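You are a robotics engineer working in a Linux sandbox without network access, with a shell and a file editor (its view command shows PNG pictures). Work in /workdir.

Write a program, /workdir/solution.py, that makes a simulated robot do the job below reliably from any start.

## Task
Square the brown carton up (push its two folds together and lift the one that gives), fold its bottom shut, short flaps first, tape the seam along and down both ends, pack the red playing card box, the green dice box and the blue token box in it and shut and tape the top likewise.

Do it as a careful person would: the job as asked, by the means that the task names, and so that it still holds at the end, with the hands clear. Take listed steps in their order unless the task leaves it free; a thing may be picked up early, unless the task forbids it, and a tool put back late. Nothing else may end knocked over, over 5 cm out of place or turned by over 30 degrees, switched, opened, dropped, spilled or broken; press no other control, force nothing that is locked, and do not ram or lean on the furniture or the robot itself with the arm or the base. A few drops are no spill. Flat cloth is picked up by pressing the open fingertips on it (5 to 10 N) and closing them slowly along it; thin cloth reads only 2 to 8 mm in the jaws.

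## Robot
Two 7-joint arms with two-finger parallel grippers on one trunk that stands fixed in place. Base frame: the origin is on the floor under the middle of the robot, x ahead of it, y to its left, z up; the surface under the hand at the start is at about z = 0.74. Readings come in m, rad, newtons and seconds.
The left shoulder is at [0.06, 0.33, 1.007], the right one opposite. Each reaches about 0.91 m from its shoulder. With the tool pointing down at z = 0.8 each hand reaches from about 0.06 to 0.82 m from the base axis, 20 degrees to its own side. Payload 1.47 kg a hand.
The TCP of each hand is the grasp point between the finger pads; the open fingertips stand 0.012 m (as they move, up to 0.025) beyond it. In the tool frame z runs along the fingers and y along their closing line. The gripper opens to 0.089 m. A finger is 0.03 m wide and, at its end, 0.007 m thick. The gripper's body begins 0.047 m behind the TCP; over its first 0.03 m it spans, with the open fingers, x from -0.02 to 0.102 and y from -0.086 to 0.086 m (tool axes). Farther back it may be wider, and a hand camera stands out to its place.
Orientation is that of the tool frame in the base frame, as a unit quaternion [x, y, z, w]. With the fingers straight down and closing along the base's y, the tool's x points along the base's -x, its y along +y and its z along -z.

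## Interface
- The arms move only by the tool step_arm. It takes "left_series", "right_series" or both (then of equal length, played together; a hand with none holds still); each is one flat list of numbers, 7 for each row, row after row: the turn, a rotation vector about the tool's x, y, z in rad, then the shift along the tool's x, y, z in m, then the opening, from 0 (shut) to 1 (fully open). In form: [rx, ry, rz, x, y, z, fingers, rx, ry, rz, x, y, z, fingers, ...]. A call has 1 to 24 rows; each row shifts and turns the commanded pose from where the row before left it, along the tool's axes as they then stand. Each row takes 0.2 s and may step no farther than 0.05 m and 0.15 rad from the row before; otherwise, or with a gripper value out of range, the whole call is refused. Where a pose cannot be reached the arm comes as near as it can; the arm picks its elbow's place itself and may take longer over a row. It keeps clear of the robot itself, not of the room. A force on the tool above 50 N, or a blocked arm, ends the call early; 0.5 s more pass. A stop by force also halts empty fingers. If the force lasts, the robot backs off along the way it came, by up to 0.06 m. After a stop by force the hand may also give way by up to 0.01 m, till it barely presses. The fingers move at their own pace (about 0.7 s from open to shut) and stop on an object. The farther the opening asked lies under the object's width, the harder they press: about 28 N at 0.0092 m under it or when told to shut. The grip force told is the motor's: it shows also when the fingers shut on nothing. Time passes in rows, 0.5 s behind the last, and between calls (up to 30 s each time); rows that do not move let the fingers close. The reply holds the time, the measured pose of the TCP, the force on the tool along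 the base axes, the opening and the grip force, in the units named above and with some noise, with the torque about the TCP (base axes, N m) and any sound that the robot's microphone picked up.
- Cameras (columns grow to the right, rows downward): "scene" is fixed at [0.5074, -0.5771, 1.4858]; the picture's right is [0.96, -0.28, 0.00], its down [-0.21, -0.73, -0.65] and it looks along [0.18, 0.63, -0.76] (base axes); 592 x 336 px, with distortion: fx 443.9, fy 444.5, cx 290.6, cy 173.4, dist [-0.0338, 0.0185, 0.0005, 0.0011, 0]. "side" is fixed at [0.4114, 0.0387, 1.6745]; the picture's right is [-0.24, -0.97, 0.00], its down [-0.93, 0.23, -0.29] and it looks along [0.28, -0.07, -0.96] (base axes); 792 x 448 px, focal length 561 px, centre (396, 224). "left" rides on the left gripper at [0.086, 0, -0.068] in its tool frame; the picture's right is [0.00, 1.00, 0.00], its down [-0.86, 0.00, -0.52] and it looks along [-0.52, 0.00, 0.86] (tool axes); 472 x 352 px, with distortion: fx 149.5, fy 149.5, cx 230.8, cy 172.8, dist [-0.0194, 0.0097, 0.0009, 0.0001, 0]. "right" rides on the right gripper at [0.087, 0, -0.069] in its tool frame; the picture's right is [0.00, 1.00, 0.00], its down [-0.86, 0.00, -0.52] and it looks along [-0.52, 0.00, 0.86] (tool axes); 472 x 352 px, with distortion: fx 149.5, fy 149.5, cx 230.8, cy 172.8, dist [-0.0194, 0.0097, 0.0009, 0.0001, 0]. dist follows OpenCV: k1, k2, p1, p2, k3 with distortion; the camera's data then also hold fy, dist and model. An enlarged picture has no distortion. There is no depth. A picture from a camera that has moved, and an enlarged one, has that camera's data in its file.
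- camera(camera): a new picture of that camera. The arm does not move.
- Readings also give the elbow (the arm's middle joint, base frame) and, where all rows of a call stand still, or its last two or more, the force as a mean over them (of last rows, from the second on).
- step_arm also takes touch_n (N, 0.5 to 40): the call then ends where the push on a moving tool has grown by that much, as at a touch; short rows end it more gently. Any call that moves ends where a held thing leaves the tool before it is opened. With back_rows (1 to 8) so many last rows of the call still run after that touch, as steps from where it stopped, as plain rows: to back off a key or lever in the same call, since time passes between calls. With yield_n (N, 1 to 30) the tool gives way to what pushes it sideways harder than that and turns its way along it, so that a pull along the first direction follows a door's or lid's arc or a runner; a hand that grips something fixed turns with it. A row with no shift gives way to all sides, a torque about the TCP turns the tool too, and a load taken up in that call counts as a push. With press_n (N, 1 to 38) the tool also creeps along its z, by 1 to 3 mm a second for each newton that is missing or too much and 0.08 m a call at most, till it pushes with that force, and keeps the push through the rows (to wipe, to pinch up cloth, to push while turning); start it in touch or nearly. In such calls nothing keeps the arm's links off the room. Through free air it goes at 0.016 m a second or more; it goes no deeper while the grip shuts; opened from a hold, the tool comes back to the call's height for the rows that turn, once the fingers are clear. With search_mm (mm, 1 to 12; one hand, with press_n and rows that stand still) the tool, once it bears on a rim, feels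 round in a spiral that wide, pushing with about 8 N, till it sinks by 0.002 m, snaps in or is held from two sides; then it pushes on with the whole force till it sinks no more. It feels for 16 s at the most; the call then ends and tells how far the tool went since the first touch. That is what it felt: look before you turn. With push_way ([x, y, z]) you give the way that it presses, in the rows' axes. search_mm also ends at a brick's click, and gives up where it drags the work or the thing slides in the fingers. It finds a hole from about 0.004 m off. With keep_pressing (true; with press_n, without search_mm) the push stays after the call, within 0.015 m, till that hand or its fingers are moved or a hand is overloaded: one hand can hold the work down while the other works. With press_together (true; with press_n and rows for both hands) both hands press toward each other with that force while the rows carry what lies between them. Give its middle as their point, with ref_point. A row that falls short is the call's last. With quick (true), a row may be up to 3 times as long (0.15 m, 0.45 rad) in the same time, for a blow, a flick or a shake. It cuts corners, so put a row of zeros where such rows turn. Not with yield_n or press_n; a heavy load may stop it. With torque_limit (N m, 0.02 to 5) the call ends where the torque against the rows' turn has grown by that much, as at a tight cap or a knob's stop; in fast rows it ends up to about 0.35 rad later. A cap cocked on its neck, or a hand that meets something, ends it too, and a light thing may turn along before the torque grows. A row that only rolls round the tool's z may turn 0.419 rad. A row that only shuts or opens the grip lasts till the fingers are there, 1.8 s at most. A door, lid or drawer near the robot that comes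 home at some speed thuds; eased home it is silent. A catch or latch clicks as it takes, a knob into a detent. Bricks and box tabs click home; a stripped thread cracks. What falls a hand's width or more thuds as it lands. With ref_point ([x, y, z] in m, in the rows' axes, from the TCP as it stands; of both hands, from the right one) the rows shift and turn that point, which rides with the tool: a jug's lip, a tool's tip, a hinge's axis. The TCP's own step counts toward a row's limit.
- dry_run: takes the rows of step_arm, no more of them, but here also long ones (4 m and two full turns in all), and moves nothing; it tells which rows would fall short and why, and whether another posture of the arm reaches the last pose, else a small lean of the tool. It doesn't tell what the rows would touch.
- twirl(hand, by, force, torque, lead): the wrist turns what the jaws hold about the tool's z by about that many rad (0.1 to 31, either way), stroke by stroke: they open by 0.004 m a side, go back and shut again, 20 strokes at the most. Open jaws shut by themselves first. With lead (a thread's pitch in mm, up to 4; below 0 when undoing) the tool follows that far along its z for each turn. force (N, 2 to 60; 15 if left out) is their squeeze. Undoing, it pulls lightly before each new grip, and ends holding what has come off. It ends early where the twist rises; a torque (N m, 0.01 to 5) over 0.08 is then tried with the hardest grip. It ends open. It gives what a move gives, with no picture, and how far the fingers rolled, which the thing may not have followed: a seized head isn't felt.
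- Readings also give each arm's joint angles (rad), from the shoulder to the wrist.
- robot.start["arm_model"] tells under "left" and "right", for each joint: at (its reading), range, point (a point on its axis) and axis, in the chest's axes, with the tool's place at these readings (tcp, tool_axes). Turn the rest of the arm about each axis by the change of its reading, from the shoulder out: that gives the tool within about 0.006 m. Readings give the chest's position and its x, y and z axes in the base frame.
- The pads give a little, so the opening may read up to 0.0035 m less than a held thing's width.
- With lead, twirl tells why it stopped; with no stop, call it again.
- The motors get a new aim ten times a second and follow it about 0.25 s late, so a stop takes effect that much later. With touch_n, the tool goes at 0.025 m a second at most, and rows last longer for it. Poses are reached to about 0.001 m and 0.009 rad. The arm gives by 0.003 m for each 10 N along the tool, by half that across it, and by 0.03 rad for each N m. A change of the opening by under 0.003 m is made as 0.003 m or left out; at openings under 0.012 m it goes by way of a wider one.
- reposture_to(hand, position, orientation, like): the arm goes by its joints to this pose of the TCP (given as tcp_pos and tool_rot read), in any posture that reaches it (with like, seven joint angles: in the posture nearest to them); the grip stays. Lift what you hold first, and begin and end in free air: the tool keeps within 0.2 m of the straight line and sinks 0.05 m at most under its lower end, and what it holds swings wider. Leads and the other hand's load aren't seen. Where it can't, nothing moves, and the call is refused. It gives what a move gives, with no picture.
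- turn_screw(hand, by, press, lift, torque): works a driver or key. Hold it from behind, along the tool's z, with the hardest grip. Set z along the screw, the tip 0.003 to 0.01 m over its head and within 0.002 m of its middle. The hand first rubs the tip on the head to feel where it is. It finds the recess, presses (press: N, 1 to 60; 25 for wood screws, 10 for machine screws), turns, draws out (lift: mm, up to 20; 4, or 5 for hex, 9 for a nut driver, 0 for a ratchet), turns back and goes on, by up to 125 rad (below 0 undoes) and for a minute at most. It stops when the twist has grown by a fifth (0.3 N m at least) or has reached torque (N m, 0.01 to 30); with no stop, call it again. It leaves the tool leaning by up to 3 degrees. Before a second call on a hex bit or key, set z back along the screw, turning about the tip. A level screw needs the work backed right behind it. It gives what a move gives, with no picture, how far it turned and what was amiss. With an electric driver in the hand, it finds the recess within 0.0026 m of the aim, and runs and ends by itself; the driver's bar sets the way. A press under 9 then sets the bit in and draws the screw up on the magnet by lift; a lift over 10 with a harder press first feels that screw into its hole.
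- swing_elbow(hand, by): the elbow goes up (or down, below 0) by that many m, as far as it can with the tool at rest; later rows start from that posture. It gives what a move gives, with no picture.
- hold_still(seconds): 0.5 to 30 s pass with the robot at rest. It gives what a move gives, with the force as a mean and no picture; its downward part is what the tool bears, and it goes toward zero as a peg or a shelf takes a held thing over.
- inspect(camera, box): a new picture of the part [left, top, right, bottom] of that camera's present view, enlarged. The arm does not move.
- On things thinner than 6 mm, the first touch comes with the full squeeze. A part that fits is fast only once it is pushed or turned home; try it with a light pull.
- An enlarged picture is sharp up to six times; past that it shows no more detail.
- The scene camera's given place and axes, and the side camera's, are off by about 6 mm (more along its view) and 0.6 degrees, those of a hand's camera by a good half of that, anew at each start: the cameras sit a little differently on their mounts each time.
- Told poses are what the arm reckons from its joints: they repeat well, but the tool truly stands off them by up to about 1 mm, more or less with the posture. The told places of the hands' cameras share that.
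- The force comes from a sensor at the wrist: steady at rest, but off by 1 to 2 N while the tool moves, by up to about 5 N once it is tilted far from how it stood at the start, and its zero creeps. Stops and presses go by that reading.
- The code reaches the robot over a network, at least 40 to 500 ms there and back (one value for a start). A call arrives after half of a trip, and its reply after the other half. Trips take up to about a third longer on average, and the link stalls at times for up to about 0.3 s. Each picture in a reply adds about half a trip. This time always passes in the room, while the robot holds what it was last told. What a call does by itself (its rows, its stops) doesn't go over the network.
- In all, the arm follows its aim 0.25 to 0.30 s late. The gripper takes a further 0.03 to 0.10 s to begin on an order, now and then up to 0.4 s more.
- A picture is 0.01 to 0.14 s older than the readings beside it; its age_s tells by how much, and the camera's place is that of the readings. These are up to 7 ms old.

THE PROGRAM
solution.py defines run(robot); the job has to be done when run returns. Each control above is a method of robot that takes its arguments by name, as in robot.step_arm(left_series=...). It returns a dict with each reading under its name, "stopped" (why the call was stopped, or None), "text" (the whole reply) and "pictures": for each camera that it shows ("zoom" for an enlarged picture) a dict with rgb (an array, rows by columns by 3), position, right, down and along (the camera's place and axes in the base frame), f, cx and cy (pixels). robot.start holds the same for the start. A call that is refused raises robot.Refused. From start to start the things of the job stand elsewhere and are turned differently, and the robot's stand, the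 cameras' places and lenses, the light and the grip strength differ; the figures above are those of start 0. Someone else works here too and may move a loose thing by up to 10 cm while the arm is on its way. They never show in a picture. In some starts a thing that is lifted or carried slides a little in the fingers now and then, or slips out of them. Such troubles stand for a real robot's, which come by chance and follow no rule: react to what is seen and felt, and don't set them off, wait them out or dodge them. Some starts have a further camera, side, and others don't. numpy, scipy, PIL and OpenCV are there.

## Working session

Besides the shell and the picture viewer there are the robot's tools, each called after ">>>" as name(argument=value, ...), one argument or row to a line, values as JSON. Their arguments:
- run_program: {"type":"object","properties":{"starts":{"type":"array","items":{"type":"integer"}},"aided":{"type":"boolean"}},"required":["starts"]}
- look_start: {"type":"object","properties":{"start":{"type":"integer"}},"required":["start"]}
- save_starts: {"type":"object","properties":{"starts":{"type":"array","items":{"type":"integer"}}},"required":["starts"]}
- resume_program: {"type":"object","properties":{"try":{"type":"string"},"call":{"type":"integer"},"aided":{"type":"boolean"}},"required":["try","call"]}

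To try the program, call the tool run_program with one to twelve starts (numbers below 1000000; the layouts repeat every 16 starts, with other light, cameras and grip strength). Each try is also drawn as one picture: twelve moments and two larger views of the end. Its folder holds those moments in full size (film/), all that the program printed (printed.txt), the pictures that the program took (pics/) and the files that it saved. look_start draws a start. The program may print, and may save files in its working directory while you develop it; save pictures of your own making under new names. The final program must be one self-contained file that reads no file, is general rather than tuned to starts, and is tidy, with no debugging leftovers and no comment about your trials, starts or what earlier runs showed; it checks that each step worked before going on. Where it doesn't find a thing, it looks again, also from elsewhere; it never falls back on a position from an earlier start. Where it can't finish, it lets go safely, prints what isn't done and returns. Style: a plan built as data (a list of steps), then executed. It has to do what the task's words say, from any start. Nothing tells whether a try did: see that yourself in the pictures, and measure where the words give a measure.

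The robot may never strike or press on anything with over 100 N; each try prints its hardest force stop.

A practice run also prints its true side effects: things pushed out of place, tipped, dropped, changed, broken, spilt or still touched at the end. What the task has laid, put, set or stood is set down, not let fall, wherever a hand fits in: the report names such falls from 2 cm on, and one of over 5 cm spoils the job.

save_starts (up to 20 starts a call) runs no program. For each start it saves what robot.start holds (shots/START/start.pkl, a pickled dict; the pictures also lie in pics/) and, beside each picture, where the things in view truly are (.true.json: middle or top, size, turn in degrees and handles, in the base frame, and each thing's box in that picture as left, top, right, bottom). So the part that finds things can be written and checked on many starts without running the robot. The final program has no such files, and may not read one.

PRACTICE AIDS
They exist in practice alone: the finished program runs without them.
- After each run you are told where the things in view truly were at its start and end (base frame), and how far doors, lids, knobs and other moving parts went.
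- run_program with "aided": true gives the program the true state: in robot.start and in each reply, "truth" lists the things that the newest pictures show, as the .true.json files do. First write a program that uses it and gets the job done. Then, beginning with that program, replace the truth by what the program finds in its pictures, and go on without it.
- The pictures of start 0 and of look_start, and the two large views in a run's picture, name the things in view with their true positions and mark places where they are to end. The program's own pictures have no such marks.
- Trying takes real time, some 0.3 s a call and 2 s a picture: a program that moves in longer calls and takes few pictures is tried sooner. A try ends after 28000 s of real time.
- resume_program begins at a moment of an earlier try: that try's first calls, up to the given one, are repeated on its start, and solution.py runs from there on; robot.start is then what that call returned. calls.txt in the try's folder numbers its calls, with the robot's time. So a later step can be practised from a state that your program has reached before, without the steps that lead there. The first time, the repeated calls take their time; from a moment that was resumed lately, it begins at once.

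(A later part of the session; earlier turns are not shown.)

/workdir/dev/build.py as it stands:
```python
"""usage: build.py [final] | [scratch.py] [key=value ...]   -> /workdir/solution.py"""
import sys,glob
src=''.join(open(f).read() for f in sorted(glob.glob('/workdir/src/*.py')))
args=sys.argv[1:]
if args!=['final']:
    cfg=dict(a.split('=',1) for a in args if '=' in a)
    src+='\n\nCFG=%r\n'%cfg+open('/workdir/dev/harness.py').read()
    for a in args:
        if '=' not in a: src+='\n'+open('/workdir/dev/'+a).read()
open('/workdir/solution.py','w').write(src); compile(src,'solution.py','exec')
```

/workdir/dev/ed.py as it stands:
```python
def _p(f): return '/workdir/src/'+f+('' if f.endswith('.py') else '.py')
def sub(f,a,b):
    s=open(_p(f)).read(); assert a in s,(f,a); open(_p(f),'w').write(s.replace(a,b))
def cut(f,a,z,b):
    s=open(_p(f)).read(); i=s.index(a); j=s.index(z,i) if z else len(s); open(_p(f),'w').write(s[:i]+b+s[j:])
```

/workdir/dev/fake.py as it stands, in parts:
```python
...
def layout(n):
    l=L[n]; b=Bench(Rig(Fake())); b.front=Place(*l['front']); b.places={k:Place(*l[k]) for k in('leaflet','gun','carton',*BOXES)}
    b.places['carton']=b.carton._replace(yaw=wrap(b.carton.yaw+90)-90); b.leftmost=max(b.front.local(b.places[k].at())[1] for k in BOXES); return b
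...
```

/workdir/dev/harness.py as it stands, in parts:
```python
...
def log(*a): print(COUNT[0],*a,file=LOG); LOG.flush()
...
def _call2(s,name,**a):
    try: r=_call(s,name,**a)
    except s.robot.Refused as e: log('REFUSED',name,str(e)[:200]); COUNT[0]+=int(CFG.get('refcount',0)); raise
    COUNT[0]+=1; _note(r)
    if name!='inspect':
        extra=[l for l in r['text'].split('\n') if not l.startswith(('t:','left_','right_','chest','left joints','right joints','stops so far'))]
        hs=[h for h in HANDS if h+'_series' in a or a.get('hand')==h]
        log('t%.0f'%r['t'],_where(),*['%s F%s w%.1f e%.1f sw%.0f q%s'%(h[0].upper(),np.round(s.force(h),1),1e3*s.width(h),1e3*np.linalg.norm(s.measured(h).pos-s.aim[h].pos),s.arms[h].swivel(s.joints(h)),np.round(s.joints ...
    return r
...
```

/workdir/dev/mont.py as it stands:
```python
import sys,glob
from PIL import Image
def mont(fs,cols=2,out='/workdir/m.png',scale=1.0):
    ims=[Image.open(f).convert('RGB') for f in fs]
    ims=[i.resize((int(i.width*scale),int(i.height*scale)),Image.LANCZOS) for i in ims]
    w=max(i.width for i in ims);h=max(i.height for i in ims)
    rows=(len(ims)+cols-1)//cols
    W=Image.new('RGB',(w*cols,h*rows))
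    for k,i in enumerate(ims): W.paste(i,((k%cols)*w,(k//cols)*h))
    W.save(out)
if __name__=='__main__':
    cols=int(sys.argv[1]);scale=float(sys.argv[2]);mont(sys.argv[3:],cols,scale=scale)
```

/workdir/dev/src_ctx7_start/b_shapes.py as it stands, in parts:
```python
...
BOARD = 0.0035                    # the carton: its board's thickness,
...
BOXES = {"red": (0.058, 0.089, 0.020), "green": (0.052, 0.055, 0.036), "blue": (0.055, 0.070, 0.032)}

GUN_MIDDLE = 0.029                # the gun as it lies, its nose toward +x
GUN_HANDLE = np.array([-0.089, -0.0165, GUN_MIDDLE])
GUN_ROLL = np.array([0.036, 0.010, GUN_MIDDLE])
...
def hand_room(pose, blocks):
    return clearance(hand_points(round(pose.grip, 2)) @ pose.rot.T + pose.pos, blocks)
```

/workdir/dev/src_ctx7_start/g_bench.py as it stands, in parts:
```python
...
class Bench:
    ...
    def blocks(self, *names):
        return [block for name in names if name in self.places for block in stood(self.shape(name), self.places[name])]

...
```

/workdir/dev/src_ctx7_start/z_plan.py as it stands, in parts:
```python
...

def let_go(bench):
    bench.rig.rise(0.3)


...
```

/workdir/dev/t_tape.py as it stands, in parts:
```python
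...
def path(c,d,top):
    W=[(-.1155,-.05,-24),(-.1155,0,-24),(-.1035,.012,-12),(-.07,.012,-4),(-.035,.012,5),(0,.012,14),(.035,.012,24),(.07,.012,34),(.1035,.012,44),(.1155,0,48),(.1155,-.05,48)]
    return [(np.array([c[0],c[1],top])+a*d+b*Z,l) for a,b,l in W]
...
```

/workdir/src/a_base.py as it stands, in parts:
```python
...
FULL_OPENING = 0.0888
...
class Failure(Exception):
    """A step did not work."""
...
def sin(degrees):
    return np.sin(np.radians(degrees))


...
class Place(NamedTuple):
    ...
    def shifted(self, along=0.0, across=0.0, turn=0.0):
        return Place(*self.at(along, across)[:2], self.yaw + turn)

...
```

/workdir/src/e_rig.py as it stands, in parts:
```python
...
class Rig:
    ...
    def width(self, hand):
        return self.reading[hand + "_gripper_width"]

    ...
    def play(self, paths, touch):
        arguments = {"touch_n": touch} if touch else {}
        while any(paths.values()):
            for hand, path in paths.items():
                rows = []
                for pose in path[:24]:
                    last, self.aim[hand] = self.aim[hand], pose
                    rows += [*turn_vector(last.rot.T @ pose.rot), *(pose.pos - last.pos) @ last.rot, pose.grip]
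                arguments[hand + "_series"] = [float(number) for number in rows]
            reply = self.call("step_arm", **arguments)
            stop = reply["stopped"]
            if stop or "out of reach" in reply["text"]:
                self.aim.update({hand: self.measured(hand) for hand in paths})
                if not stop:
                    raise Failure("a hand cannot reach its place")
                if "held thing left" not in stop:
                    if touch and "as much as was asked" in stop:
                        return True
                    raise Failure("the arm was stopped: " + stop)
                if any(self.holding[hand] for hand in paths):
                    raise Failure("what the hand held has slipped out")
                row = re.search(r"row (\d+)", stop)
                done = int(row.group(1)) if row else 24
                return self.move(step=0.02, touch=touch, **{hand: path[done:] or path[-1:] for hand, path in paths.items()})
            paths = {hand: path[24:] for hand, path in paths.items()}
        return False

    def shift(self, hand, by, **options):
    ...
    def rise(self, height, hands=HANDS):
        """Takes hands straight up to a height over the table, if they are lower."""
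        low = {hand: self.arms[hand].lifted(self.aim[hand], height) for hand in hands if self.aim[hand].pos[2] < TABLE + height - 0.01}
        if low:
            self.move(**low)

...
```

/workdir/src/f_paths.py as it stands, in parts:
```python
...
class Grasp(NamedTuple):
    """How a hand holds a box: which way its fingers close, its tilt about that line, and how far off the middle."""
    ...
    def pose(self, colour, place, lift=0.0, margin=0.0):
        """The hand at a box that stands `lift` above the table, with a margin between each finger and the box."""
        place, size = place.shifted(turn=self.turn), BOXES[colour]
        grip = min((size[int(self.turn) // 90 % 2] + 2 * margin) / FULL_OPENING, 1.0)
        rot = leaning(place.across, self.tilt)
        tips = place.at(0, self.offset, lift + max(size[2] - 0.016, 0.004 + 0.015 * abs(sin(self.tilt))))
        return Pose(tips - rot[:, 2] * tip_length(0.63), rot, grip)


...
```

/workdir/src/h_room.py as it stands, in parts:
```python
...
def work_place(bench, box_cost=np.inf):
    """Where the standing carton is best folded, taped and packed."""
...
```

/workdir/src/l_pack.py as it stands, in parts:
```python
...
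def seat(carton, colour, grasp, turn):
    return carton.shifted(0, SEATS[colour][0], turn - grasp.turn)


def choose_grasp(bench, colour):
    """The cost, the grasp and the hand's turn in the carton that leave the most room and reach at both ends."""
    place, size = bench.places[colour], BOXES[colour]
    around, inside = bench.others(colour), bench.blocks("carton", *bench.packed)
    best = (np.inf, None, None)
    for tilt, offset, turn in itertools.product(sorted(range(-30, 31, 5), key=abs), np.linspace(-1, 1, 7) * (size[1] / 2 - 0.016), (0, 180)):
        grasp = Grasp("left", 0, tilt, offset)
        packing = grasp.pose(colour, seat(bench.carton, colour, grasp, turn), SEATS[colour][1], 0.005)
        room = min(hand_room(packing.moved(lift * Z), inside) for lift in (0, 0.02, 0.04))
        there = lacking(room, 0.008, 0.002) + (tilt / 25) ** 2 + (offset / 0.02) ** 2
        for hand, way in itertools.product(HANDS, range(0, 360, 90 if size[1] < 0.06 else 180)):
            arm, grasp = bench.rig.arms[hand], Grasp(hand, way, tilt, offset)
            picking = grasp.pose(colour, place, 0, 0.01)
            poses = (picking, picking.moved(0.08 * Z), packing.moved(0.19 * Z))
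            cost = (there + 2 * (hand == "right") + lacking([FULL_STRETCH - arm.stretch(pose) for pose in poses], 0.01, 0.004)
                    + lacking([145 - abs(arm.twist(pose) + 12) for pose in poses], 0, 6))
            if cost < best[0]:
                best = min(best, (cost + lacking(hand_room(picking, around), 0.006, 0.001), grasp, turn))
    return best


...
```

View /workdir/runs/048_start9/film.png

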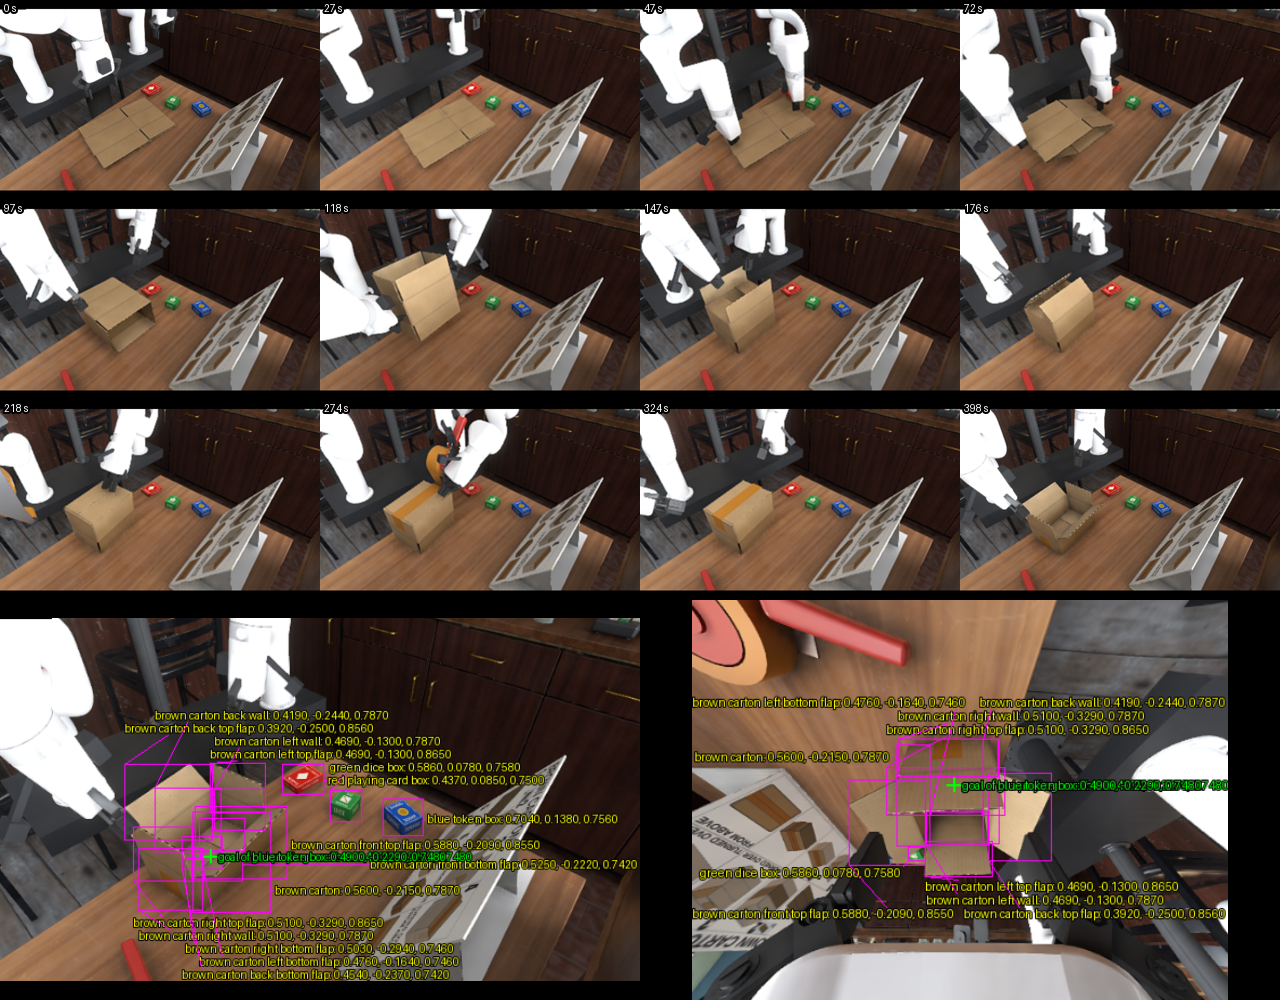

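```bash
cd /workdir/dev; cat > /tmp/t.py <<'E'
import sys,time; sys.path.insert(0,'/workdir/dev'); sys.argv=['x']
from fake import *
for n in (9,0,5):
  b=layout(n); b.places['carton']=work_place(b).shifted(turn=5); b.stance='upright'; b.lower=90; b.angles=np.array([90,-51,0,-51,0.])
  g=Grasp('left',0,-20,.0285); p=g.pose('red',seat(b.carton,'red',g,0),BOARD,.005)
  print([round(1e3*hand_room(p,[k])) for k in b.blocks('carton')])
  for c in BOXES:
    t=time.time(); r=choose_grasp(b,c); print(n,c,r,round(time.time()-t,1)); b.packed.append(c); b.places[c]=seat(b.carton,c,*r[1:])
E
python /tmp/t.py
```

```text
[8, 22, 27, 22, 8, 22, 13, 22, 15, 1, 5, 1]
9 red (np.float64(15.369059604311158), Grasp(hand='right', turn=180, tilt=-10, offset=np.float64(0.0)), 0) 0.5
9 green (np.float64(2.0), Grasp(hand='right', turn=0, tilt=0, offset=np.float64(0.0)), 0) 0.6
9 blue (np.float64(1.0287104573740973), Grasp(hand='left', turn=180, tilt=-25, offset=np.float64(0.0)), 0) 0.6
[8, 22, 27, 22, 8, 22, 13, 22, 15, 1, 5, 1]
0 red (np.float64(14.816896609338427), Grasp(hand='left', turn=0, tilt=-15, offset=np.float64(0.018999999999999993)), 0) 0.5
0 green (np.float64(0.040620993951419035), Grasp(hand='left', turn=0, tilt=-5, offset=np.float64(0.0)), 0) 0.6
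0 blue (np.float64(0.46027777777777784), Grasp(hand='left', turn=0, tilt=-15, offset=np.float64(-0.006333333333333335)), 0) 0.6
[8, 22, 27, 22, 8, 22, 13, 22, 15, 1, 5, 1]
5 red (np.float64(15.369059604311158), Grasp(hand='right', turn=0, tilt=-10, offset=np.float64(0.0)), 0) 0.5
5 green (np.float64(2.0), Grasp(hand='right', turn=180, tilt=0, offset=np.float64(0.0)), 0) 0.6
5 blue (np.float64(2.16), Grasp(hand='right', turn=180, tilt=-10, offset=np.float64(0.0)), 0) 0.6
```

```bash
cd /workdir/dev; python - <<'E'
from ed import *
sub('l_pack','bench.blocks("carton", *bench.packed)','bench.blocks("carton")[:8] + bench.blocks(*bench.packed)')
sub('f_paths','0.004 + 0.015 * abs(sin(self.tilt))','0.005 + 0.015 * abs(sin(self.tilt))')
E
python /tmp/t.py | cut -c1-130; python build.py tries=1
```

```text
[9, 22, 27, 22, 9, 22, 13, 22, 15, 2, 6, 2]
9 red (np.float64(3.1456289109785085), Grasp(hand='left', turn=0, tilt=-20, offset=np.float64(0.028499999999999998)), 0) 0.4
9 green (np.float64(2.0), Grasp(hand='right', turn=0, tilt=0, offset=np.float64(0.0)), 0) 0.5
9 blue (np.float64(1.0287104573740973), Grasp(hand='left', turn=180, tilt=-25, offset=np.float64(0.0)), 0) 0.5
[9, 22, 27, 22, 9, 22, 13, 22, 15, 2, 6, 2]
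0 red (np.float64(1.4327655549195044), Grasp(hand='left', turn=0, tilt=-15, offset=np.float64(0.018999999999999993)), 0) 0.4
0 green (np.float64(0.040620993951419035), Grasp(hand='left', turn=0, tilt=-5, offset=np.float64(0.0)), 0) 0.5
0 blue (np.float64(0.46027777777777784), Grasp(hand='left', turn=0, tilt=-15, offset=np.float64(-0.006333333333333335)), 0) 0.4
[9, 22, 27, 22, 9, 22, 13, 22, 15, 2, 6, 2]
5 red (np.float64(3.432765554919497), Grasp(hand='right', turn=0, tilt=-15, offset=np.float64(0.018999999999999993)), 0) 0.4
5 green (np.float64(2.0), Grasp(hand='right', turn=180, tilt=0, offset=np.float64(0.0)), 0) 0.5
5 blue (np.float64(2.16), Grasp(hand='right', turn=180, tilt=-10, offset=np.float64(0.0)), 0) 0.4
```

>>> resume_program(
  try="048_start9",
  call=218,
  aided=true,
)

```text
start 9: the program ran to its end; ended at 423 s after 12 calls; force stops 0; side effects: none; picture: runs/049_start9/film.png
truly, at the start (base frame, m): brown carton middle [0.554, -0.09, 0.742], turned -97.0 degrees; red playing card box middle [0.437, 0.085, 0.75], turned 177.0 degrees; brown carton inside top [0.515, -0.085, 0.813], turned -97.0 degrees; green dice box middle [0.586, 0.078, 0.758], turned -167.0 degrees; blue token box middle [0.704, 0.138, 0.756], turned 75.0 degrees; brown carton back wall middle [0.536, -0.229, 0.751], turned to 178.0 degrees (shut 90.0, open 0.0); brown carton back bottom flap middle [0.455, -0.219, 0.751], turned to 0.0 degrees (shut 90.0, open 0.0); brown carton back top flap middle [0.616, -0.24, 0.751], turned to 0.0 degrees (shut 90.0, open 0.0); brown carton right top flap middle [0.609, -0.269, 0.744], turned to -0.0 degrees (shut 90.0, open 0.0); brown carton left wall middle [0.558, -0.06, 0.748], turned to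 2.0 degrees (shut 90.0, open 0.0); brown carton front bottom flap middle [0.473, -0.08, 0.742], turned to 0.0 degrees (shut 90.0, open 0.0); brown carton front top flap middle [0.635, -0.101, 0.742], turned to 0.0 degrees (shut 90.0, open 0.0); brown carton left bottom flap middle [0.481, -0.05, 0.748], turned to 0.0 degrees (shut 90.0, open 0.0); brown carton left top flap middle [0.635, -0.07, 0.748], turned to 0.0 degrees (shut 90.0, open 0.0); red tape gun middle [0.72, -0.455, 0.769], turned -10.0 degrees; valve spool middle [0.561, -0.615, 0.764], turned -87.0 degrees
truly, at the end (base frame, m): brown carton middle [0.559, -0.215, 0.787], turned -79.0 degrees; red playing card box middle [0.437, 0.086, 0.75], turned 177.0 degrees; brown carton inside top [0.489, -0.228, 0.748], turned -79.0 degrees; green dice box middle [0.586, 0.078, 0.758], turned -167.0 degrees; blue token box middle [0.704, 0.138, 0.756], turned 75.0 degrees; brown carton left top flap middle [0.469, -0.129, 0.865], turned to -0.0 degrees (shut 90.0, open 0.0); brown carton left wall middle [0.469, -0.129, 0.787], turned to 89.9 degrees (shut 90.0, open 0.0); brown carton front top flap middle [0.587, -0.209, 0.855], turned to -51.5 degrees (shut 90.0, open 0.0); brown carton back top flap middle [0.391, -0.248, 0.855], turned to -51.3 degrees (shut 90.0, open 0.0); brown carton left bottom flap middle [0.476, -0.164, 0.746], turned to 89.9 degrees (shut 90.0, open 0.0); brown carton back wall middle [0.418, -0.242, 0.787], turned to 90.1 degrees (shut 90.0, open 0.0); brown carton front bottom flap middle [0.524, -0.222, 0.742], turned to 90.2 degrees (shut 90.0, open 0.0); brown carton back bottom flap middle [0.453, -0.236, 0.742], turned to 90.3 degrees (shut 90.0, open 0.0)
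truly, parts that move: brown carton back wall turns from 90 (shut) to 0 (open) degrees: 178 at the start, 45 to 178 on the way, 90.1 at the end; brown carton back bottom flap turns from 90 (shut) to 0 (open) degrees: 0 at the start, 0 to 90.3 on the way, 90.3 at the end; brown carton back top flap turns from 90 (shut) to 0 (open) degrees: 0 at the start, -101.1 to 2.6 on the way, -51.3 at the end; brown carton right top flap turns from 90 (shut) to 0 (open) degrees: -0 at the start, -0 to -0 on the way, -0 at the end; brown carton left wall turns from 90 (shut) to 0 (open) degrees: 2 at the start, 2 to 135 on the way, 89.9 at the end; brown carton front bottom flap turns from 90 (shut) to 0 (open) degrees: 0 at the start, 0 to 90.4 on the way, 90.2 at the end; brown carton front top flap turns from 90 (shut) to 0 (open) degrees: 0 at the start, -101.7 to 1.9 on the way, -51.5 at the end; brown carton left bottom flap turns from 90 (shut) to 0 (open) degrees: 0 at the start, 0 to 160.4 on the way, 89.9 at the end
pack the red playing card box: what the hand held has slipped out
GAVE UP 14 pack the red playing card box
14@218 t 423 real 45
```

```bash
cd /workdir; tail -8 runs/049_start9/log.txt | cut -c1-330; tail -5 runs/049_start9/calls.txt | cut -c1-400
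```

```text
223 t412 pack>approach R F[-1.   0.3 -1.1] w88.8 e2.7 sw11 q[-0.1  0.9 -0.6] 
224 t413 pack>approach R F[-0.9  0.8 -1.1] w88.8 e2.4 sw18 q[-0.2  0.9 -0.6] 
225 t414 pack R F[-1.3  0.6 -1.1] w88.8 e1.0 sw22 q[-0.4  0.6 -0.5] 
226 SIGHT red True [  0.438   0.085 176.876] err 0.7 0.5 -0.1
227 t418 pack R F[-0.8  0.7 -1. ] w78.0 e0.6 sw23 q[-0.5  0.5 -0.4] 
228 t419 pack R F[-0.9  0.4 -0.9] w58.0 e0.8 sw23 q[-0.5  0.5 -0.4] 
229 t421 pack R F[-0.9  0.7 -1.4] w54.1 e0.6 sw22 q[-0.4  0.5 -0.5] TEXT stopped in row 4 (right hand): the held thing left the tool; the commanded pose is now the measured one
230 t423 let_go>rise R F[-0.8  0.5 -1.2] w54.1 e1.0 sw15 q[-0.1  1.1 -0.6] 
226 414.5 s inspect
227 417.9 s step_arm
228 419.2 s step_arm
229 420.6 s step_arm
230 422.6 s step_arm
```

```bash
cd /workdir; ls runs/049_start9/film runs/049_start9/pics; python dev/mont.py 2 1 $(ls runs/049_start9/film/* | tail -3) $(ls runs/049_start9/pics/*.png | tail -1)
```

```text
runs/049_start9/film:
00_55s.png
01_72s.png
02_91s.png
03_110s.png
04_131s.png
05_155s.png
06_185s.png
07_218s.png
08_257s.png
09_305s.png
10_363s.png
11_423s.png

runs/049_start9/pics:
260_zoom.json
260_zoom.png
263_zoom.json
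263_zoom.png
269_zoom.json
269_zoom.png
```

View /workdir/m.png

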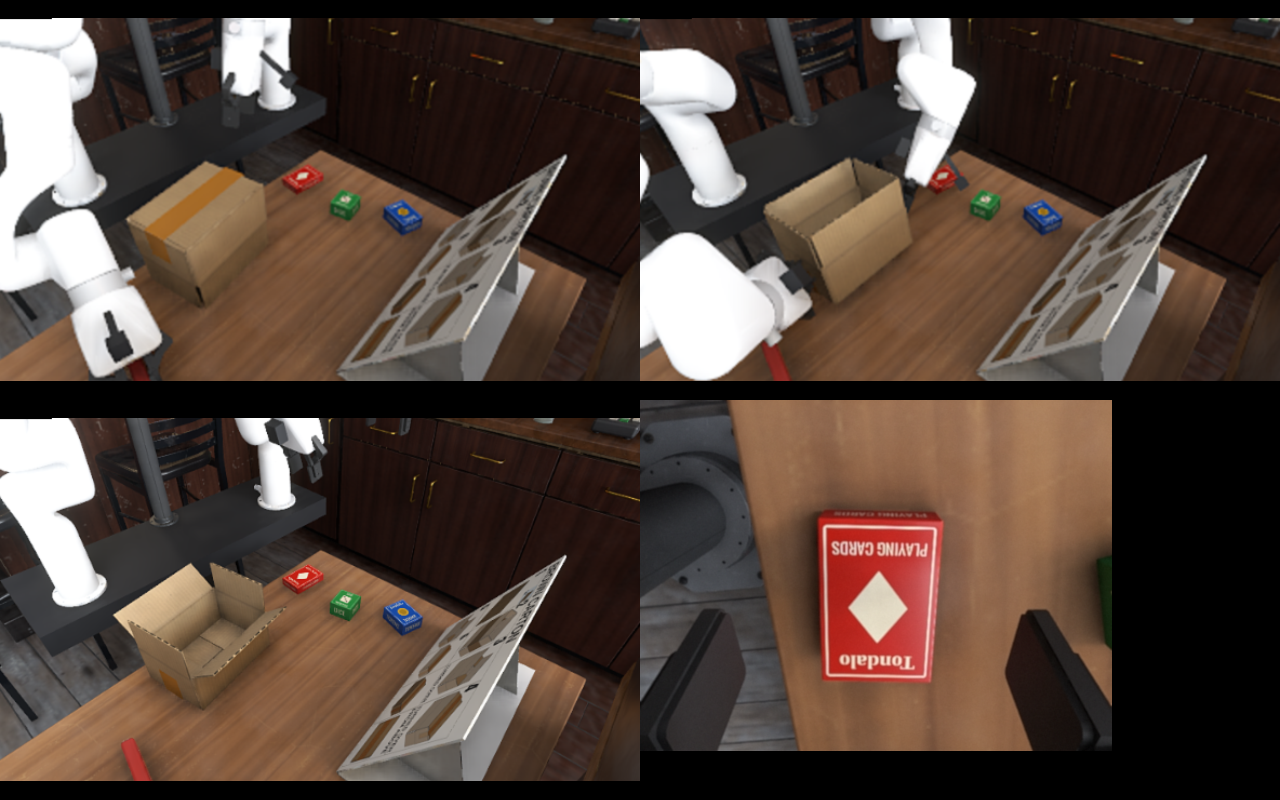

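```bash
cd /workdir/dev; python - <<'E'
from ed import *
sub('e_rig','''                if any(self.holding[hand] for hand in paths):
                    raise Failure("what the hand held has slipped out")
''','''                self.check_holds()
''')
sub('e_rig','''            paths = {hand: path[24:] for hand, path in paths.items()}
        return False
''','''            self.check_holds()
            paths = {hand: path[24:] for hand, path in paths.items()}
        return False

    def check_holds(self):
        for hand, name in self.holding.items():
            if name and self.width(hand) < self.aim[hand].grip * FULL_OPENING + 0.0015:
                self.holding[hand] = None
                raise Failure(f"the {TITLES[name]} is not between the fingers")
''')
sub('b_shapes','''
GUN_MIDDLE = ''','''TITLES = {"carton": "carton", "gun": "tape gun", "red": "red playing card box", "green": "green dice box", "blue": "blue token box"}

GUN_MIDDLE = ''')
sub('z_plan','''def let_go(bench):
    bench.rig.rise(0.3)
''','''def let_go(bench):
    bench.rig.rise(0.3)
''')
s=open('harness.py').read().replace("'%s F%s w%.1f e%.1f","'%s F%s w%.1f/%.0f e%.1f").replace("1e3*s.width(h),","1e3*s.width(h),r[h+'_grasp_force'],"); open('harness.py','w').write(s)
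open('harness.py','a').write('''
_cg=choose_grasp
def choose_grasp(b,c):
    r=_cg(b,c); log('GRASP',c,'%.1f'%r[0],r[1] and '%s way %d tilt %d off %.3f'%r[1],r[2]); return r
''')
E
python build.py tries=3
```

```text
(no output)
```

>>> resume_program(
  try="048_start9",
  call=218,
  aided=true,
)

```text
start 9: the program ran to its end; ended at 737 s after 167 calls; force stops 0; side effects: none; picture: runs/050_start9/film.png
truly, at the start (base frame, m): brown carton middle [0.554, -0.09, 0.742], turned -97.0 degrees; red playing card box middle [0.437, 0.085, 0.75], turned 177.0 degrees; brown carton inside top [0.515, -0.085, 0.813], turned -97.0 degrees; green dice box middle [0.586, 0.078, 0.758], turned -167.0 degrees; blue token box middle [0.704, 0.138, 0.756], turned 75.0 degrees; brown carton back wall middle [0.536, -0.229, 0.751], turned to 178.0 degrees (shut 90.0, open 0.0); brown carton back bottom flap middle [0.455, -0.219, 0.751], turned to 0.0 degrees (shut 90.0, open 0.0); brown carton back top flap middle [0.616, -0.24, 0.751], turned to 0.0 degrees (shut 90.0, open 0.0); brown carton right top flap middle [0.609, -0.269, 0.744], turned to -0.0 degrees (shut 90.0, open 0.0); brown carton left wall middle [0.558, -0.06, 0.748], turned to 2.0 degrees (shut 90.0, open 0.0); brown carton front bottom flap middle [0.473, -0.08, 0.742], turned to 0.0 degrees (shut 90.0, open 0.0); brown carton front top flap middle [0.635, -0.101, 0.742], turned to 0.0 degrees (shut 90.0, open 0.0); brown carton left bottom flap middle [0.481, -0.05, 0.748], turned to 0.0 degrees (shut 90.0, open 0.0); brown carton left top flap middle [0.635, -0.07, 0.748], turned to 0.0 degrees (shut 90.0, open 0.0); red tape gun middle [0.72, -0.455, 0.769], turned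 -10.0 degrees; valve spool middle [0.561, -0.615, 0.764], turned -87.0 degrees
truly, at the end (base frame, m): brown carton middle [0.562, -0.218, 0.787], turned -80.0 degrees; red playing card box middle [0.49, -0.229, 0.753], turned 100.0 degrees; brown carton inside top [0.492, -0.23, 0.748], turned -80.0 degrees; green dice box middle [0.457, -0.237, 0.781], turned 100.0 degrees; blue token box middle [0.518, -0.224, 0.779], turned 100.0 degrees; brown carton left top flap middle [0.48, -0.165, 0.828], turned to 91.3 degrees (shut 90.0, open 0.0); brown carton left wall middle [0.474, -0.13, 0.787], turned to 89.9 degrees (shut 90.0, open 0.0); brown carton back top flap middle [0.456, -0.237, 0.833], turned to 90.4 degrees (shut 90.0, open 0.0); brown carton front top flap middle [0.527, -0.224, 0.833], turned to 90.4 degrees (shut 90.0, open 0.0); brown carton left bottom flap middle [0.48, -0.165, 0.745], turned to 89.7 degrees (shut 90.0, open 0.0); brown carton back wall middle [0.421, -0.243, 0.787], turned to 90.1 degrees (shut 90.0, open 0.0); brown carton right top flap middle [0.503, -0.296, 0.828], turned to 91.4 degrees (shut 90.0, open 0.0); brown carton back bottom flap middle [0.456, -0.237, 0.742], turned to 90.0 degrees (shut 90.0, open 0.0); brown carton front bottom flap middle [0.527, -0.224, 0.742], turned to 90.0 degrees (shut 90.0, open 0.0); brown carton right wall middle [0.509, -0.331, 0.787], turned to 89.9 degrees (shut 90.0, open 0.0); brown carton right bottom flap middle [0.503, -0.296, 0.745], turned to 89.7 degrees (shut 90.0, open 0.0)
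truly, parts that move: brown carton back wall turns from 90 (shut) to 0 (open) degrees: 178 at the start, 90.1 to 178 on the way, 90.1 at the end; brown carton back bottom flap turns from 90 (shut) to 0 (open) degrees: 0 at the start, 0 to 90.3 on the way, 90 at the end; brown carton back top flap turns from 90 (shut) to 0 (open) degrees: 0 at the start, -51.3 to 90.5 on the way, 90.4 at the end; brown carton right top flap turns from 90 (shut) to 0 (open) degrees: -0 at the start, -0 to 163.2 on the way, 91.4 at the end; brown carton left wall turns from 90 (shut) to 0 (open) degrees: 2 at the start, 2 to 89.9 on the way, 89.9 at the end; brown carton front bottom flap turns from 90 (shut) to 0 (open) degrees: 0 at the start, 0 to 90.2 on the way, 90 at the end; brown carton front top flap turns from 90 (shut) to 0 (open) degrees: 0 at the start, -51.5 to 90.5 on the way, 90.4 at the end; brown carton left bottom flap turns from 90 (shut) to 0 (open) degrees: 0 at the start, 0 to 89.9 on the way, 89.7 at the end
pack the green dice box: the green dice box is not between the fingers
14@218 15@238 16@272 17@292 18@303 19@314 20@323 21@371 22@383 t 737 real 792
```

```bash
cd /workdir; grep -E "=====|FIT|GRASP|HELD|TEXT|REFUSED" runs/050_start9/log.txt | grep -v "heard: rip" | cut -c1-170; grep -E " pack [LR]" runs/050_start9/log.txt | sed 's/ q\[[^]]*\]//g' | cut -c1-70 | sed -n '1,22p'; sed -n '/===== 20/,/===== 21/p' runs/050_start9/log.txt | grep -E "tape( |>bear|>roll)" | sed 's/ q\[[^]]*\]//g; s/tape>//; s/TEXT heard//' | cut -c1-80 | tail -24
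```

```text
218 ===== 14 pack the red playing card box
221 GRASP red 3.3 right way 0 tilt -15 off 0.019 0
232 FIT upright n1 at [  0.489  -0.228 -78.76 ] sup 0.68 {} ERR 0.4 0.6 0.1 z 0.1 | walls 90 flaps [-51, 0, -52, 0] 0.2s
233 HELD red slip [-0.2  0.5 -2.6] [0.6 0.  0.4] err [-0.2 -0.4 -2. ]
235 t432 pack R F[-1.1  1.  -1.3] w58.0/15 e2.5 sw10 q[-0.7  0.2  0.6] TEXT stopped in row 13 (right hand): the force on the tool changed by as much as was asked; the com
238 ===== 15 pack the green dice box
242 GRASP green 2.0 right way 0 tilt 0 off 0.000 0
250 t468 pack R F[-1.3  0.7 -1.4] w48.1/0 e0.6 sw44 q[-0.8  1.3 -0.8] TEXT stopped in row 4 (right hand): the held thing left the tool; the commanded pose is now the meas
255 GRASP green 2.0 right way 0 tilt 0 off 0.000 0
266 FIT upright n1 at [  0.489  -0.228 -78.617] sup 0.70 {} ERR 0.1 -0.1 0.1 z 0.1 | walls 90 flaps [-51, 0, -52, 0] 0.3s
267 HELD green slip [-0.1 -1.5 -8.2] [2.4 0.  0.4] err [-1.4 -0.5 -2.7]
269 t519 pack R F[-1.8  0.6 -1.6] w51.3/11 e2.3 sw14 q[-0.4  0.7  0.3] TEXT stopped in row 13 (right hand): the force on the tool changed by as much as was asked; the com
272 ===== 16 pack the blue token box
276 GRASP blue 1.5 left way 180 tilt -30 off 0.006 0
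286 FIT upright n1 at [  0.488  -0.228 -78.992] sup 0.70 {} ERR -1.0 -0.3 -0.2 z 0.1 | walls 90 flaps [-51, 0, -52, 0] 0.3s
287 HELD blue slip [ 0.1 -0.4 -5.1] [1.2 0.  0.3] err [ 0.6  0.7 -4.5]
289 t553 pack L F[ 0.1 -0.6  0.4] w54.5/14 e36.3 sw7 q[-0.8  1.   1.6] TEXT stopped in row 5 (left hand): the force on the tool changed by as much as was asked; the comma
292 ===== 17 fold the top's short flaps
295 FIT upright n2 at [  0.492  -0.228 -78.8  ] sup 0.77 {4: -3, 2: 0} ERR 0.2 0.3 0.1 z 0.1 | walls 90 flaps [-51, 0, -51, 0] 1.6s
303 FIT upright n2 at [  0.491  -0.227 -78.711] sup 0.78 {4: 84, 2: 84} ERR -0.1 0.8 0.2 z 0.1 | walls 90 flaps [-51, 85, -51, 85] 1.6s
303 ===== 18 fold the top's long flaps
306 FIT upright n2 at [  0.491  -0.227 -78.79 ] sup 0.80 {1: -51, 3: -51} ERR -0.2 0.8 0.1 z 0.1 | walls 90 flaps [-51, 85, -51, 85] 1.5s
314 FIT upright n2 at [  0.49   -0.227 -80.226] sup 0.76 {1: 37, 3: 37} ERR 0.1 1.2 0.2 z 0.1 | walls 90 flaps [37, 85, 37, 85] 1.5s
314 ===== 19 take the tape gun again
323 ===== 20 tape the top
324 REFUSED reposture_to it found no way there; nothing moved
329 FIT upright n1 at [  0.49   -0.228 -80.219] sup 0.75 {} ERR 0.2 0.7 0.2 z 0.1 | walls 90 flaps [37, 85, 37, 85] 0.3s
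330 HELD gun slip [ 1.5  0.3 -0.2] [-0.   0.1  0.5] err [ 1.6  0.6 -1.7]
368 t707 tape R F[-0.1  0.4  0.3] w22.1/24 e1.5 sw37 q[-0.8  0.8 -2.7] TEXT heard: snap
371 FIT upright n1 at [  0.492  -0.229 -80.053] sup 0.55 {} ERR 0.2 1.1 0.0 z 0.1 | walls 90 flaps [90, 91, 90, 91] 0.3s
371 ===== 21 put the gun back for good
371 REFUSED reposture_to it found no way there; nothing moved
376 HELD gun slip [ 5.1  1.2 -1. ] [ 0.   2.6 -0.3] err [ 0.3 -0.   1.2]
378 t726 return_gun R F[-0.1 -0.3  2.8] w22.1/24 e22.7 sw-20 q[-0.5 -0.7  0.6] TEXT stopped in row 2 (right hand): the force on the tool changed by as much as was asked; 
225 t414 pack R F[-0.6  0.7 -0.8] w88.8/0 e0.8 sw22 
227 t418 pack R F[-0.7  0.5 -1.1] w78.0/0 e0.6 sw23 
228 t419 pack R F[-0.7  0.7 -1.1] w58.0/19 e0.6 sw23 
229 t420 pack R F[-0.9  0.3 -2.2] w58.0/19 e0.7 sw22 
230 t422 pack R F[-0.7  0.6 -2.3] w58.0/19 e0.7 sw18 
234 t429 pack R F[-0.9  1.3 -2.3] w58.0/19 e2.2 sw7 
235 t432 pack R F[-1.1  1.  -1.3] w58.0/15 e2.5 sw10 TEXT stopped in r
236 t433 pack R F[-1.1  1.1 -1.3] w68.3/0 e0.1 sw10 
237 t435 pack R F[-1.4  1.4 -1.8] w68.3/0 e0.7 sw4 
246 t462 pack R F[-1.5  0.5 -2. ] w82.3/0 e1.1 sw43 
248 t466 pack R F[-1.3  0.9 -1.4] w72.5/0 e0.6 sw44 
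249 t467 pack R F[-1.4  1.1 -1.3] w51.3/11 e0.8 sw44 
250 t468 pack R F[-1.3  0.7 -1.4] w48.1/0 e0.6 sw44 TEXT stopped in ro
259 t499 pack R F[-1.6  0.7 -1.6] w82.1/0 e1.1 sw46 
261 t503 pack R F[-1.3  0.7 -1.5] w72.0/0 e0.6 sw45 
262 t505 pack R F[-1.6  0.5 -1.5] w51.3/11 e0.6 sw45 
263 t507 pack R F[-1.4  0.6 -2.3] w51.3/11 e0.7 sw44 
264 t509 pack R F[-1.6  0.8 -2.1] w51.3/12 e1.1 sw44 
268 t515 pack R F[-1.6  0.4 -2.2] w51.3/11 e0.7 sw1 
269 t519 pack R F[-1.8  0.6 -1.6] w51.3/11 e2.3 sw14 TEXT stopped in r
270 t520 pack R F[-1.5  0.6 -1.4] w62.1/0 e0.1 sw14 
271 t521 pack R F[-1.7  0.7 -1.9] w62.1/0 e0.5 sw-5 
346 t662 roll_along R F[ 0.7 -3.5  5.1] w22.1/24 e4.1 sw35 : rip
347 t664 roll_along R F[ 1.5 -7.5  7.9] w26.0/24 e7.2 sw31 
348 t666 roll_along R F[ 0.3 -0.9 10.1] w22.1/24 e6.4 sw29 : rip
349 t668 tape L F[-0.2  0.9 -1.5] w0.0/19 e0.7 sw58 
350 t670 bear L F[-3.2  5.  12.6] w0.0/18 e8.5 sw59 
351 t672 bear L F[-4.8  7.3 18.6] w0.0/18 e12.5 sw59 
352 t673 bear L F[-4.7  8.7 20. ] w0.0/18 e13.7 sw59 
353 t676 roll_along R F[ 0.2 -0.8  9. ] w22.1/24 e5.3 sw21 : rip
354 t678 roll_along R F[ 0.  -0.2  7.9] w22.1/24 e4.7 sw15 : rip
355 t680 roll_along R F[-0.2 -0.5  7.3] w22.1/24 e4.0 sw7 : rip
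356 t683 roll_along R F[-0.4 -0.2  6.7] w22.1/24 e2.6 sw0 : rip, rip
357 t686 roll_along R F[-0.6  0.1  6.7] w22.1/24 e2.0 sw-1 : rip
358 t689 roll_along R F[-1.2  0.6  5.3] w22.1/24 e2.4 sw1 : rip
359 t690 roll_along R F[-1.6  1.5  2.9] w22.1/24 e3.0 sw2 
360 t691 roll_along R F[-0.7 -0.1  0.2] w22.1/24 e2.4 sw2 
361 t692 roll_along R F[-1.4  1.3 -0.2] w22.1/24 e2.4 sw2 
362 t694 roll_along R F[-1.9  5.2 -0.3] w22.3/24 e5.0 sw2 : rip
363 t696 roll_along R F[-1.6  5.9  0.6] w22.3/24 e5.4 sw2 : rip
364 t697 roll_along R F[-1.9  5.6  0.3] w22.3/24 e5.2 sw2 : rip, snap, rip
365 t699 roll_along R F[-1.6  6.   0.5] w22.3/24 e5.7 sw3 : rip
366 t700 tape R F[-0.3  0.  -0.2] w22.1/24 e2.9 sw1 
367 t702 tape L F[0.1 0.1 0.1] w0.0/18 e0.6 sw59 
368 t707 tape R F[-0.1  0.4  0.3] w22.1/24 e1.5 sw37 : snap
369 t708 tape R F[-0.4 -0.4  0. ] w22.1/24 e1.6 sw37 
```

View /workdir/runs/050_start9/film.png

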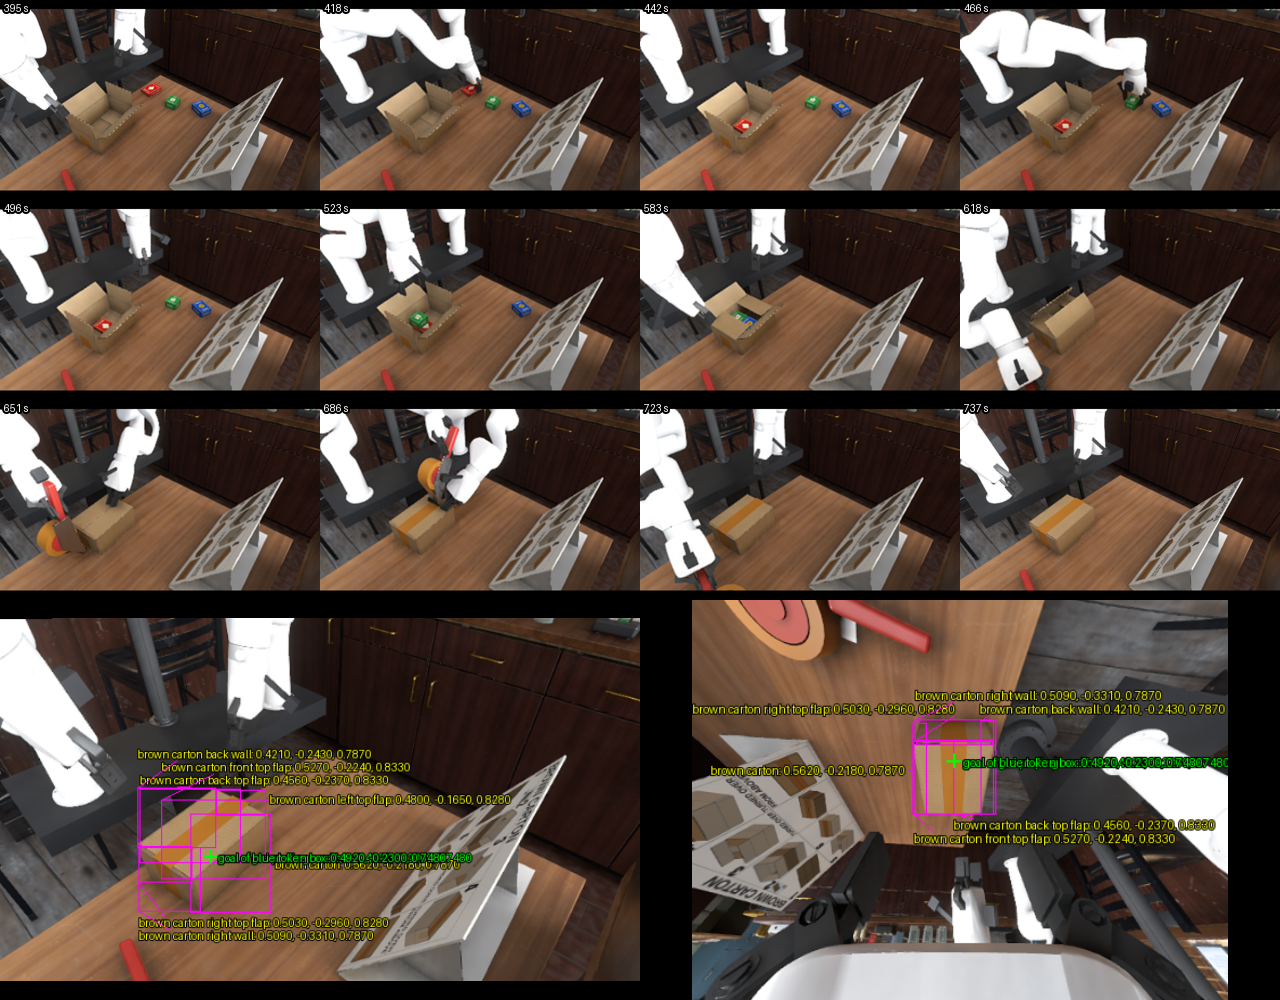

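```bash
cd /workdir; sed -n '/===== 20/,/===== 21/p' runs/050_start9/log.txt | grep -E "tape" | sed 's/tape>//; s/TEXT heard//' | cut -c1-100 | sed -n '2,26p'; sed -n '/===== 9/,/===== 10/p' runs/048_start9/log.txt | grep -E "tape" | sed 's/tape>//; s/TEXT heard//' | cut -c1-100 | sed -n '13,23p;33,45p'; python dev/mont.py 2 1 runs/050_start9/film/08* runs/050_start9/film/09* $(ls runs/050_start9/pics/*.png | tail -3 | head -2)
```

```text
324 t623 rise R F[-1.5  1.9 -5.4] w22.1/24 e1.7 sw-11 q[ 0.3  0.6 -0.3] 
325 t626 approach>reposture R F[-1.9  1.7 -5.4] w22.1/24 e141.1 sw-10 q[-0.2  0.8 -1.5] 
326 t629 approach>reposture R F[-1.5  1.7 -5.3] w22.1/24 e97.3 sw40 q[-0.8  0.9 -2.7] 
327 t630 approach R F[-1.8  1.7 -5.5] w22.1/24 e0.7 sw39 q[-0.8  0.9 -2.7] 
328 t632 view_carton>stand_by L F[ 0.  -0.1  0.2] w88.8/0 e0.8 sw1 q[0.2 0.9 1.3] 
331 t634 approach>rise L F[ 0.1 -0.1  0.2] w88.8/0 e1.5 sw0 q[0.2 1.2 1.3] 
332 t637 approach>reposture L F[ 0.1 -0.1  0.3] w88.8/0 e119.2 sw25 q[-0.1  0.7 -0.5] 
333 t639 approach L F[ 0.2  0.1 -0.1] w66.7/0 e1.1 sw26 q[-0.2  0.5 -0.5] 
334 t640 tape L F[ 0.3 -0.9  2.2] w67.2/0 e0.9 sw27 q[-0.2  0.3 -0.5] 
335 t644 tape L F[0.2 0.3 6.1] w25.3/2 e5.3 sw28 q[-0.3  0.2 -0.5] 
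336 t645 bear L F[-1.7  3.5 10.6] w16.1/3 e8.3 sw28 q[-0.3  0.2 -0.5] 
337 t647 bear L F[-2.1  4.1 14.5] w16.1/3 e11.3 sw28 q[-0.3  0.2 -0.5] 
338 t648 bear L F[-3.1  5.6 17.5] w16.1/3 e12.6 sw28 q[-0.3  0.2 -0.5] 
339 t651 tape R F[-1.3  1.1 -5. ] w22.1/24 e1.4 sw27 q[-1.1  0.1 -2.7] 
340 t653 roll_along R F[ 0.8 -4.4  0. ] w22.1/24 e3.8 sw22 q[-1.2  0.1 -2.5] : rip
341 t654 roll_along R F[ 1.  -5.9  0.1] w22.3/24 e4.7 sw21 q[-1.2  0.1 -2.5] 
342 t656 roll_along R F[ 0.7 -6.3 -0.3] w22.3/24 e4.9 sw27 q[-1.1  0.3 -2.6] : rip, snap, rip
343 t658 roll_along R F[ 1.  -6.2 -0.7] w22.3/24 e4.8 sw32 q[-1.   0.4 -2.7] : rip
344 t660 roll_along R F[ 0.5  0.  -0.3] w22.1/24 e0.7 sw36 q[-1.   0.4 -2.8] 
345 t661 roll_along R F[ 0.4 -0.5  0.6] w22.1/23 e0.4 sw37 q[-0.9  0.5 -2.8] 
346 t662 roll_along R F[ 0.7 -3.5  5.1] w22.1/24 e4.1 sw35 q[-1.   0.4 -2.7] : rip
347 t664 roll_along R F[ 1.5 -7.5  7.9] w26.0/24 e7.2 sw31 q[-1.   0.4 -2.6] 
348 t666 roll_along R F[ 0.3 -0.9 10.1] w22.1/24 e6.4 sw29 q[-1.   0.4 -2.6] : rip
349 t668 tape L F[-0.2  0.9 -1.5] w0.0/19 e0.7 sw58 q[-0.3  0.6 -1.2] 
350 t670 bear L F[-3.2  5.  12.6] w0.0/18 e8.5 sw59 q[-0.3  0.6 -1.2] 
121 t222 bear L F[-1.4  3.1 16.7] w17.9 e12.9 sw26 q[-0.2  0.3 -0.5] 
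122 t225 tape R F[-0.5  1.8 -5.4] w22.1 e1.8 sw84 q[-1.5  1.1 -2.6] 
123 t227 roll_along R F[ 1.2 -5.7  0.5] w22.3 e4.7 sw80 q[-1.5  1.1 -2.5] 
124 t229 roll_along R F[ 1.2 -6.2 -1. ] w22.3 e4.7 sw80 q[-1.4  1.1 -2.5] : rip
125 t231 roll_along R F[ 0.8 -6.5 -0.5] w22.3 e4.3 sw80 q[-1.4  1.2 -2.5] : rip
126 t232 roll_along R F[ 0.   0.2 -0.1] w22.1 e2.2 sw83 q[-1.3  1.2 -2.6] 
127 t234 roll_along R F[ 0.1  0.2 -0.1] w22.1 e1.5 sw82 q[-1.3  1.2 -2.6] 
128 t235 roll_along R F[ 0.8 -2.2  5.4] w22.1 e1.6 sw81 q[-1.3  1.2 -2.5] : rip
129 t237 roll_along R F[ 0.2 -1.1  8.2] w22.1 e1.4 sw77 q[-1.3  1.2 -2.5] : rip
130 t239 roll_along R F[ 0.4 -0.7  6.6] w22.1 e0.9 sw74 q[-1.3  1.2 -2.4] : rip
131 t241 tape L F[0.  0.2 0.2] w0.0 e1.0 sw55 q[-0.2  0.7 -1.2] 
141 t263 roll_along R F[-1.8  3.2  3.1] w22.1 e2.6 sw0 q[-1.1  1.4 -2.2] : rip
142 t264 roll_along R F[-1.9  2.8  5.1] w22.1 e1.8 sw-0 q[-1.1  1.4 -2.2] 
143 t265 roll_along R F[-0.7 -2.  -0.4] w22.1 e2.9 sw-2 q[-1.1  1.4 -2.2] 
144 t266 roll_along R F[-0.8 -2.6 -0.1] w22.1 e2.6 sw-4 q[-1.   1.3 -2.2] 
145 t267 roll_along R F[-0.7 -2.6  0.1] w22.1 e2.7 sw-4 q[-1.   1.3 -2.1] 
146 t269 roll_along R F[-1.2  1.1 -0.1] w22.1 e2.4 sw-2 q[-1.1  1.3 -2.1] 
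147 t270 roll_along R F[-1.6  3.3  0.5] w22.3 e3.4 sw-1 q[-1.1  1.3 -2.1] : rip
148 t271 roll_along R F[-2.1  3.8  0.3] w22.8 e4.4 sw0 q[-1.1  1.3 -2.1] 
149 t273 roll_along R F[-2.   4.9  0.8] w23.2 e5.2 sw1 q[-1.1  1.3 -2.1] 
150 t274 roll_along R F[-1.9  5.   0.9] w23.2 e5.3 sw0 q[-1.1  1.3 -2.1] : rip
151 t276 roll_along R F[-2.1  4.7  0.6] w23.7 e5.8 sw-1 q[-1.1  1.2 -2.1] : rip
152 t278 roll_along R F[-2.   5.2  0.8] w23.9 e6.0 sw-3 q[-1.1  1.2 -2. ] 
153 t280 tape R F[-4.3 10.1  5. ] w23.9 e11.0 sw4 q[-1.2  1.2 -2. ] : snap
```

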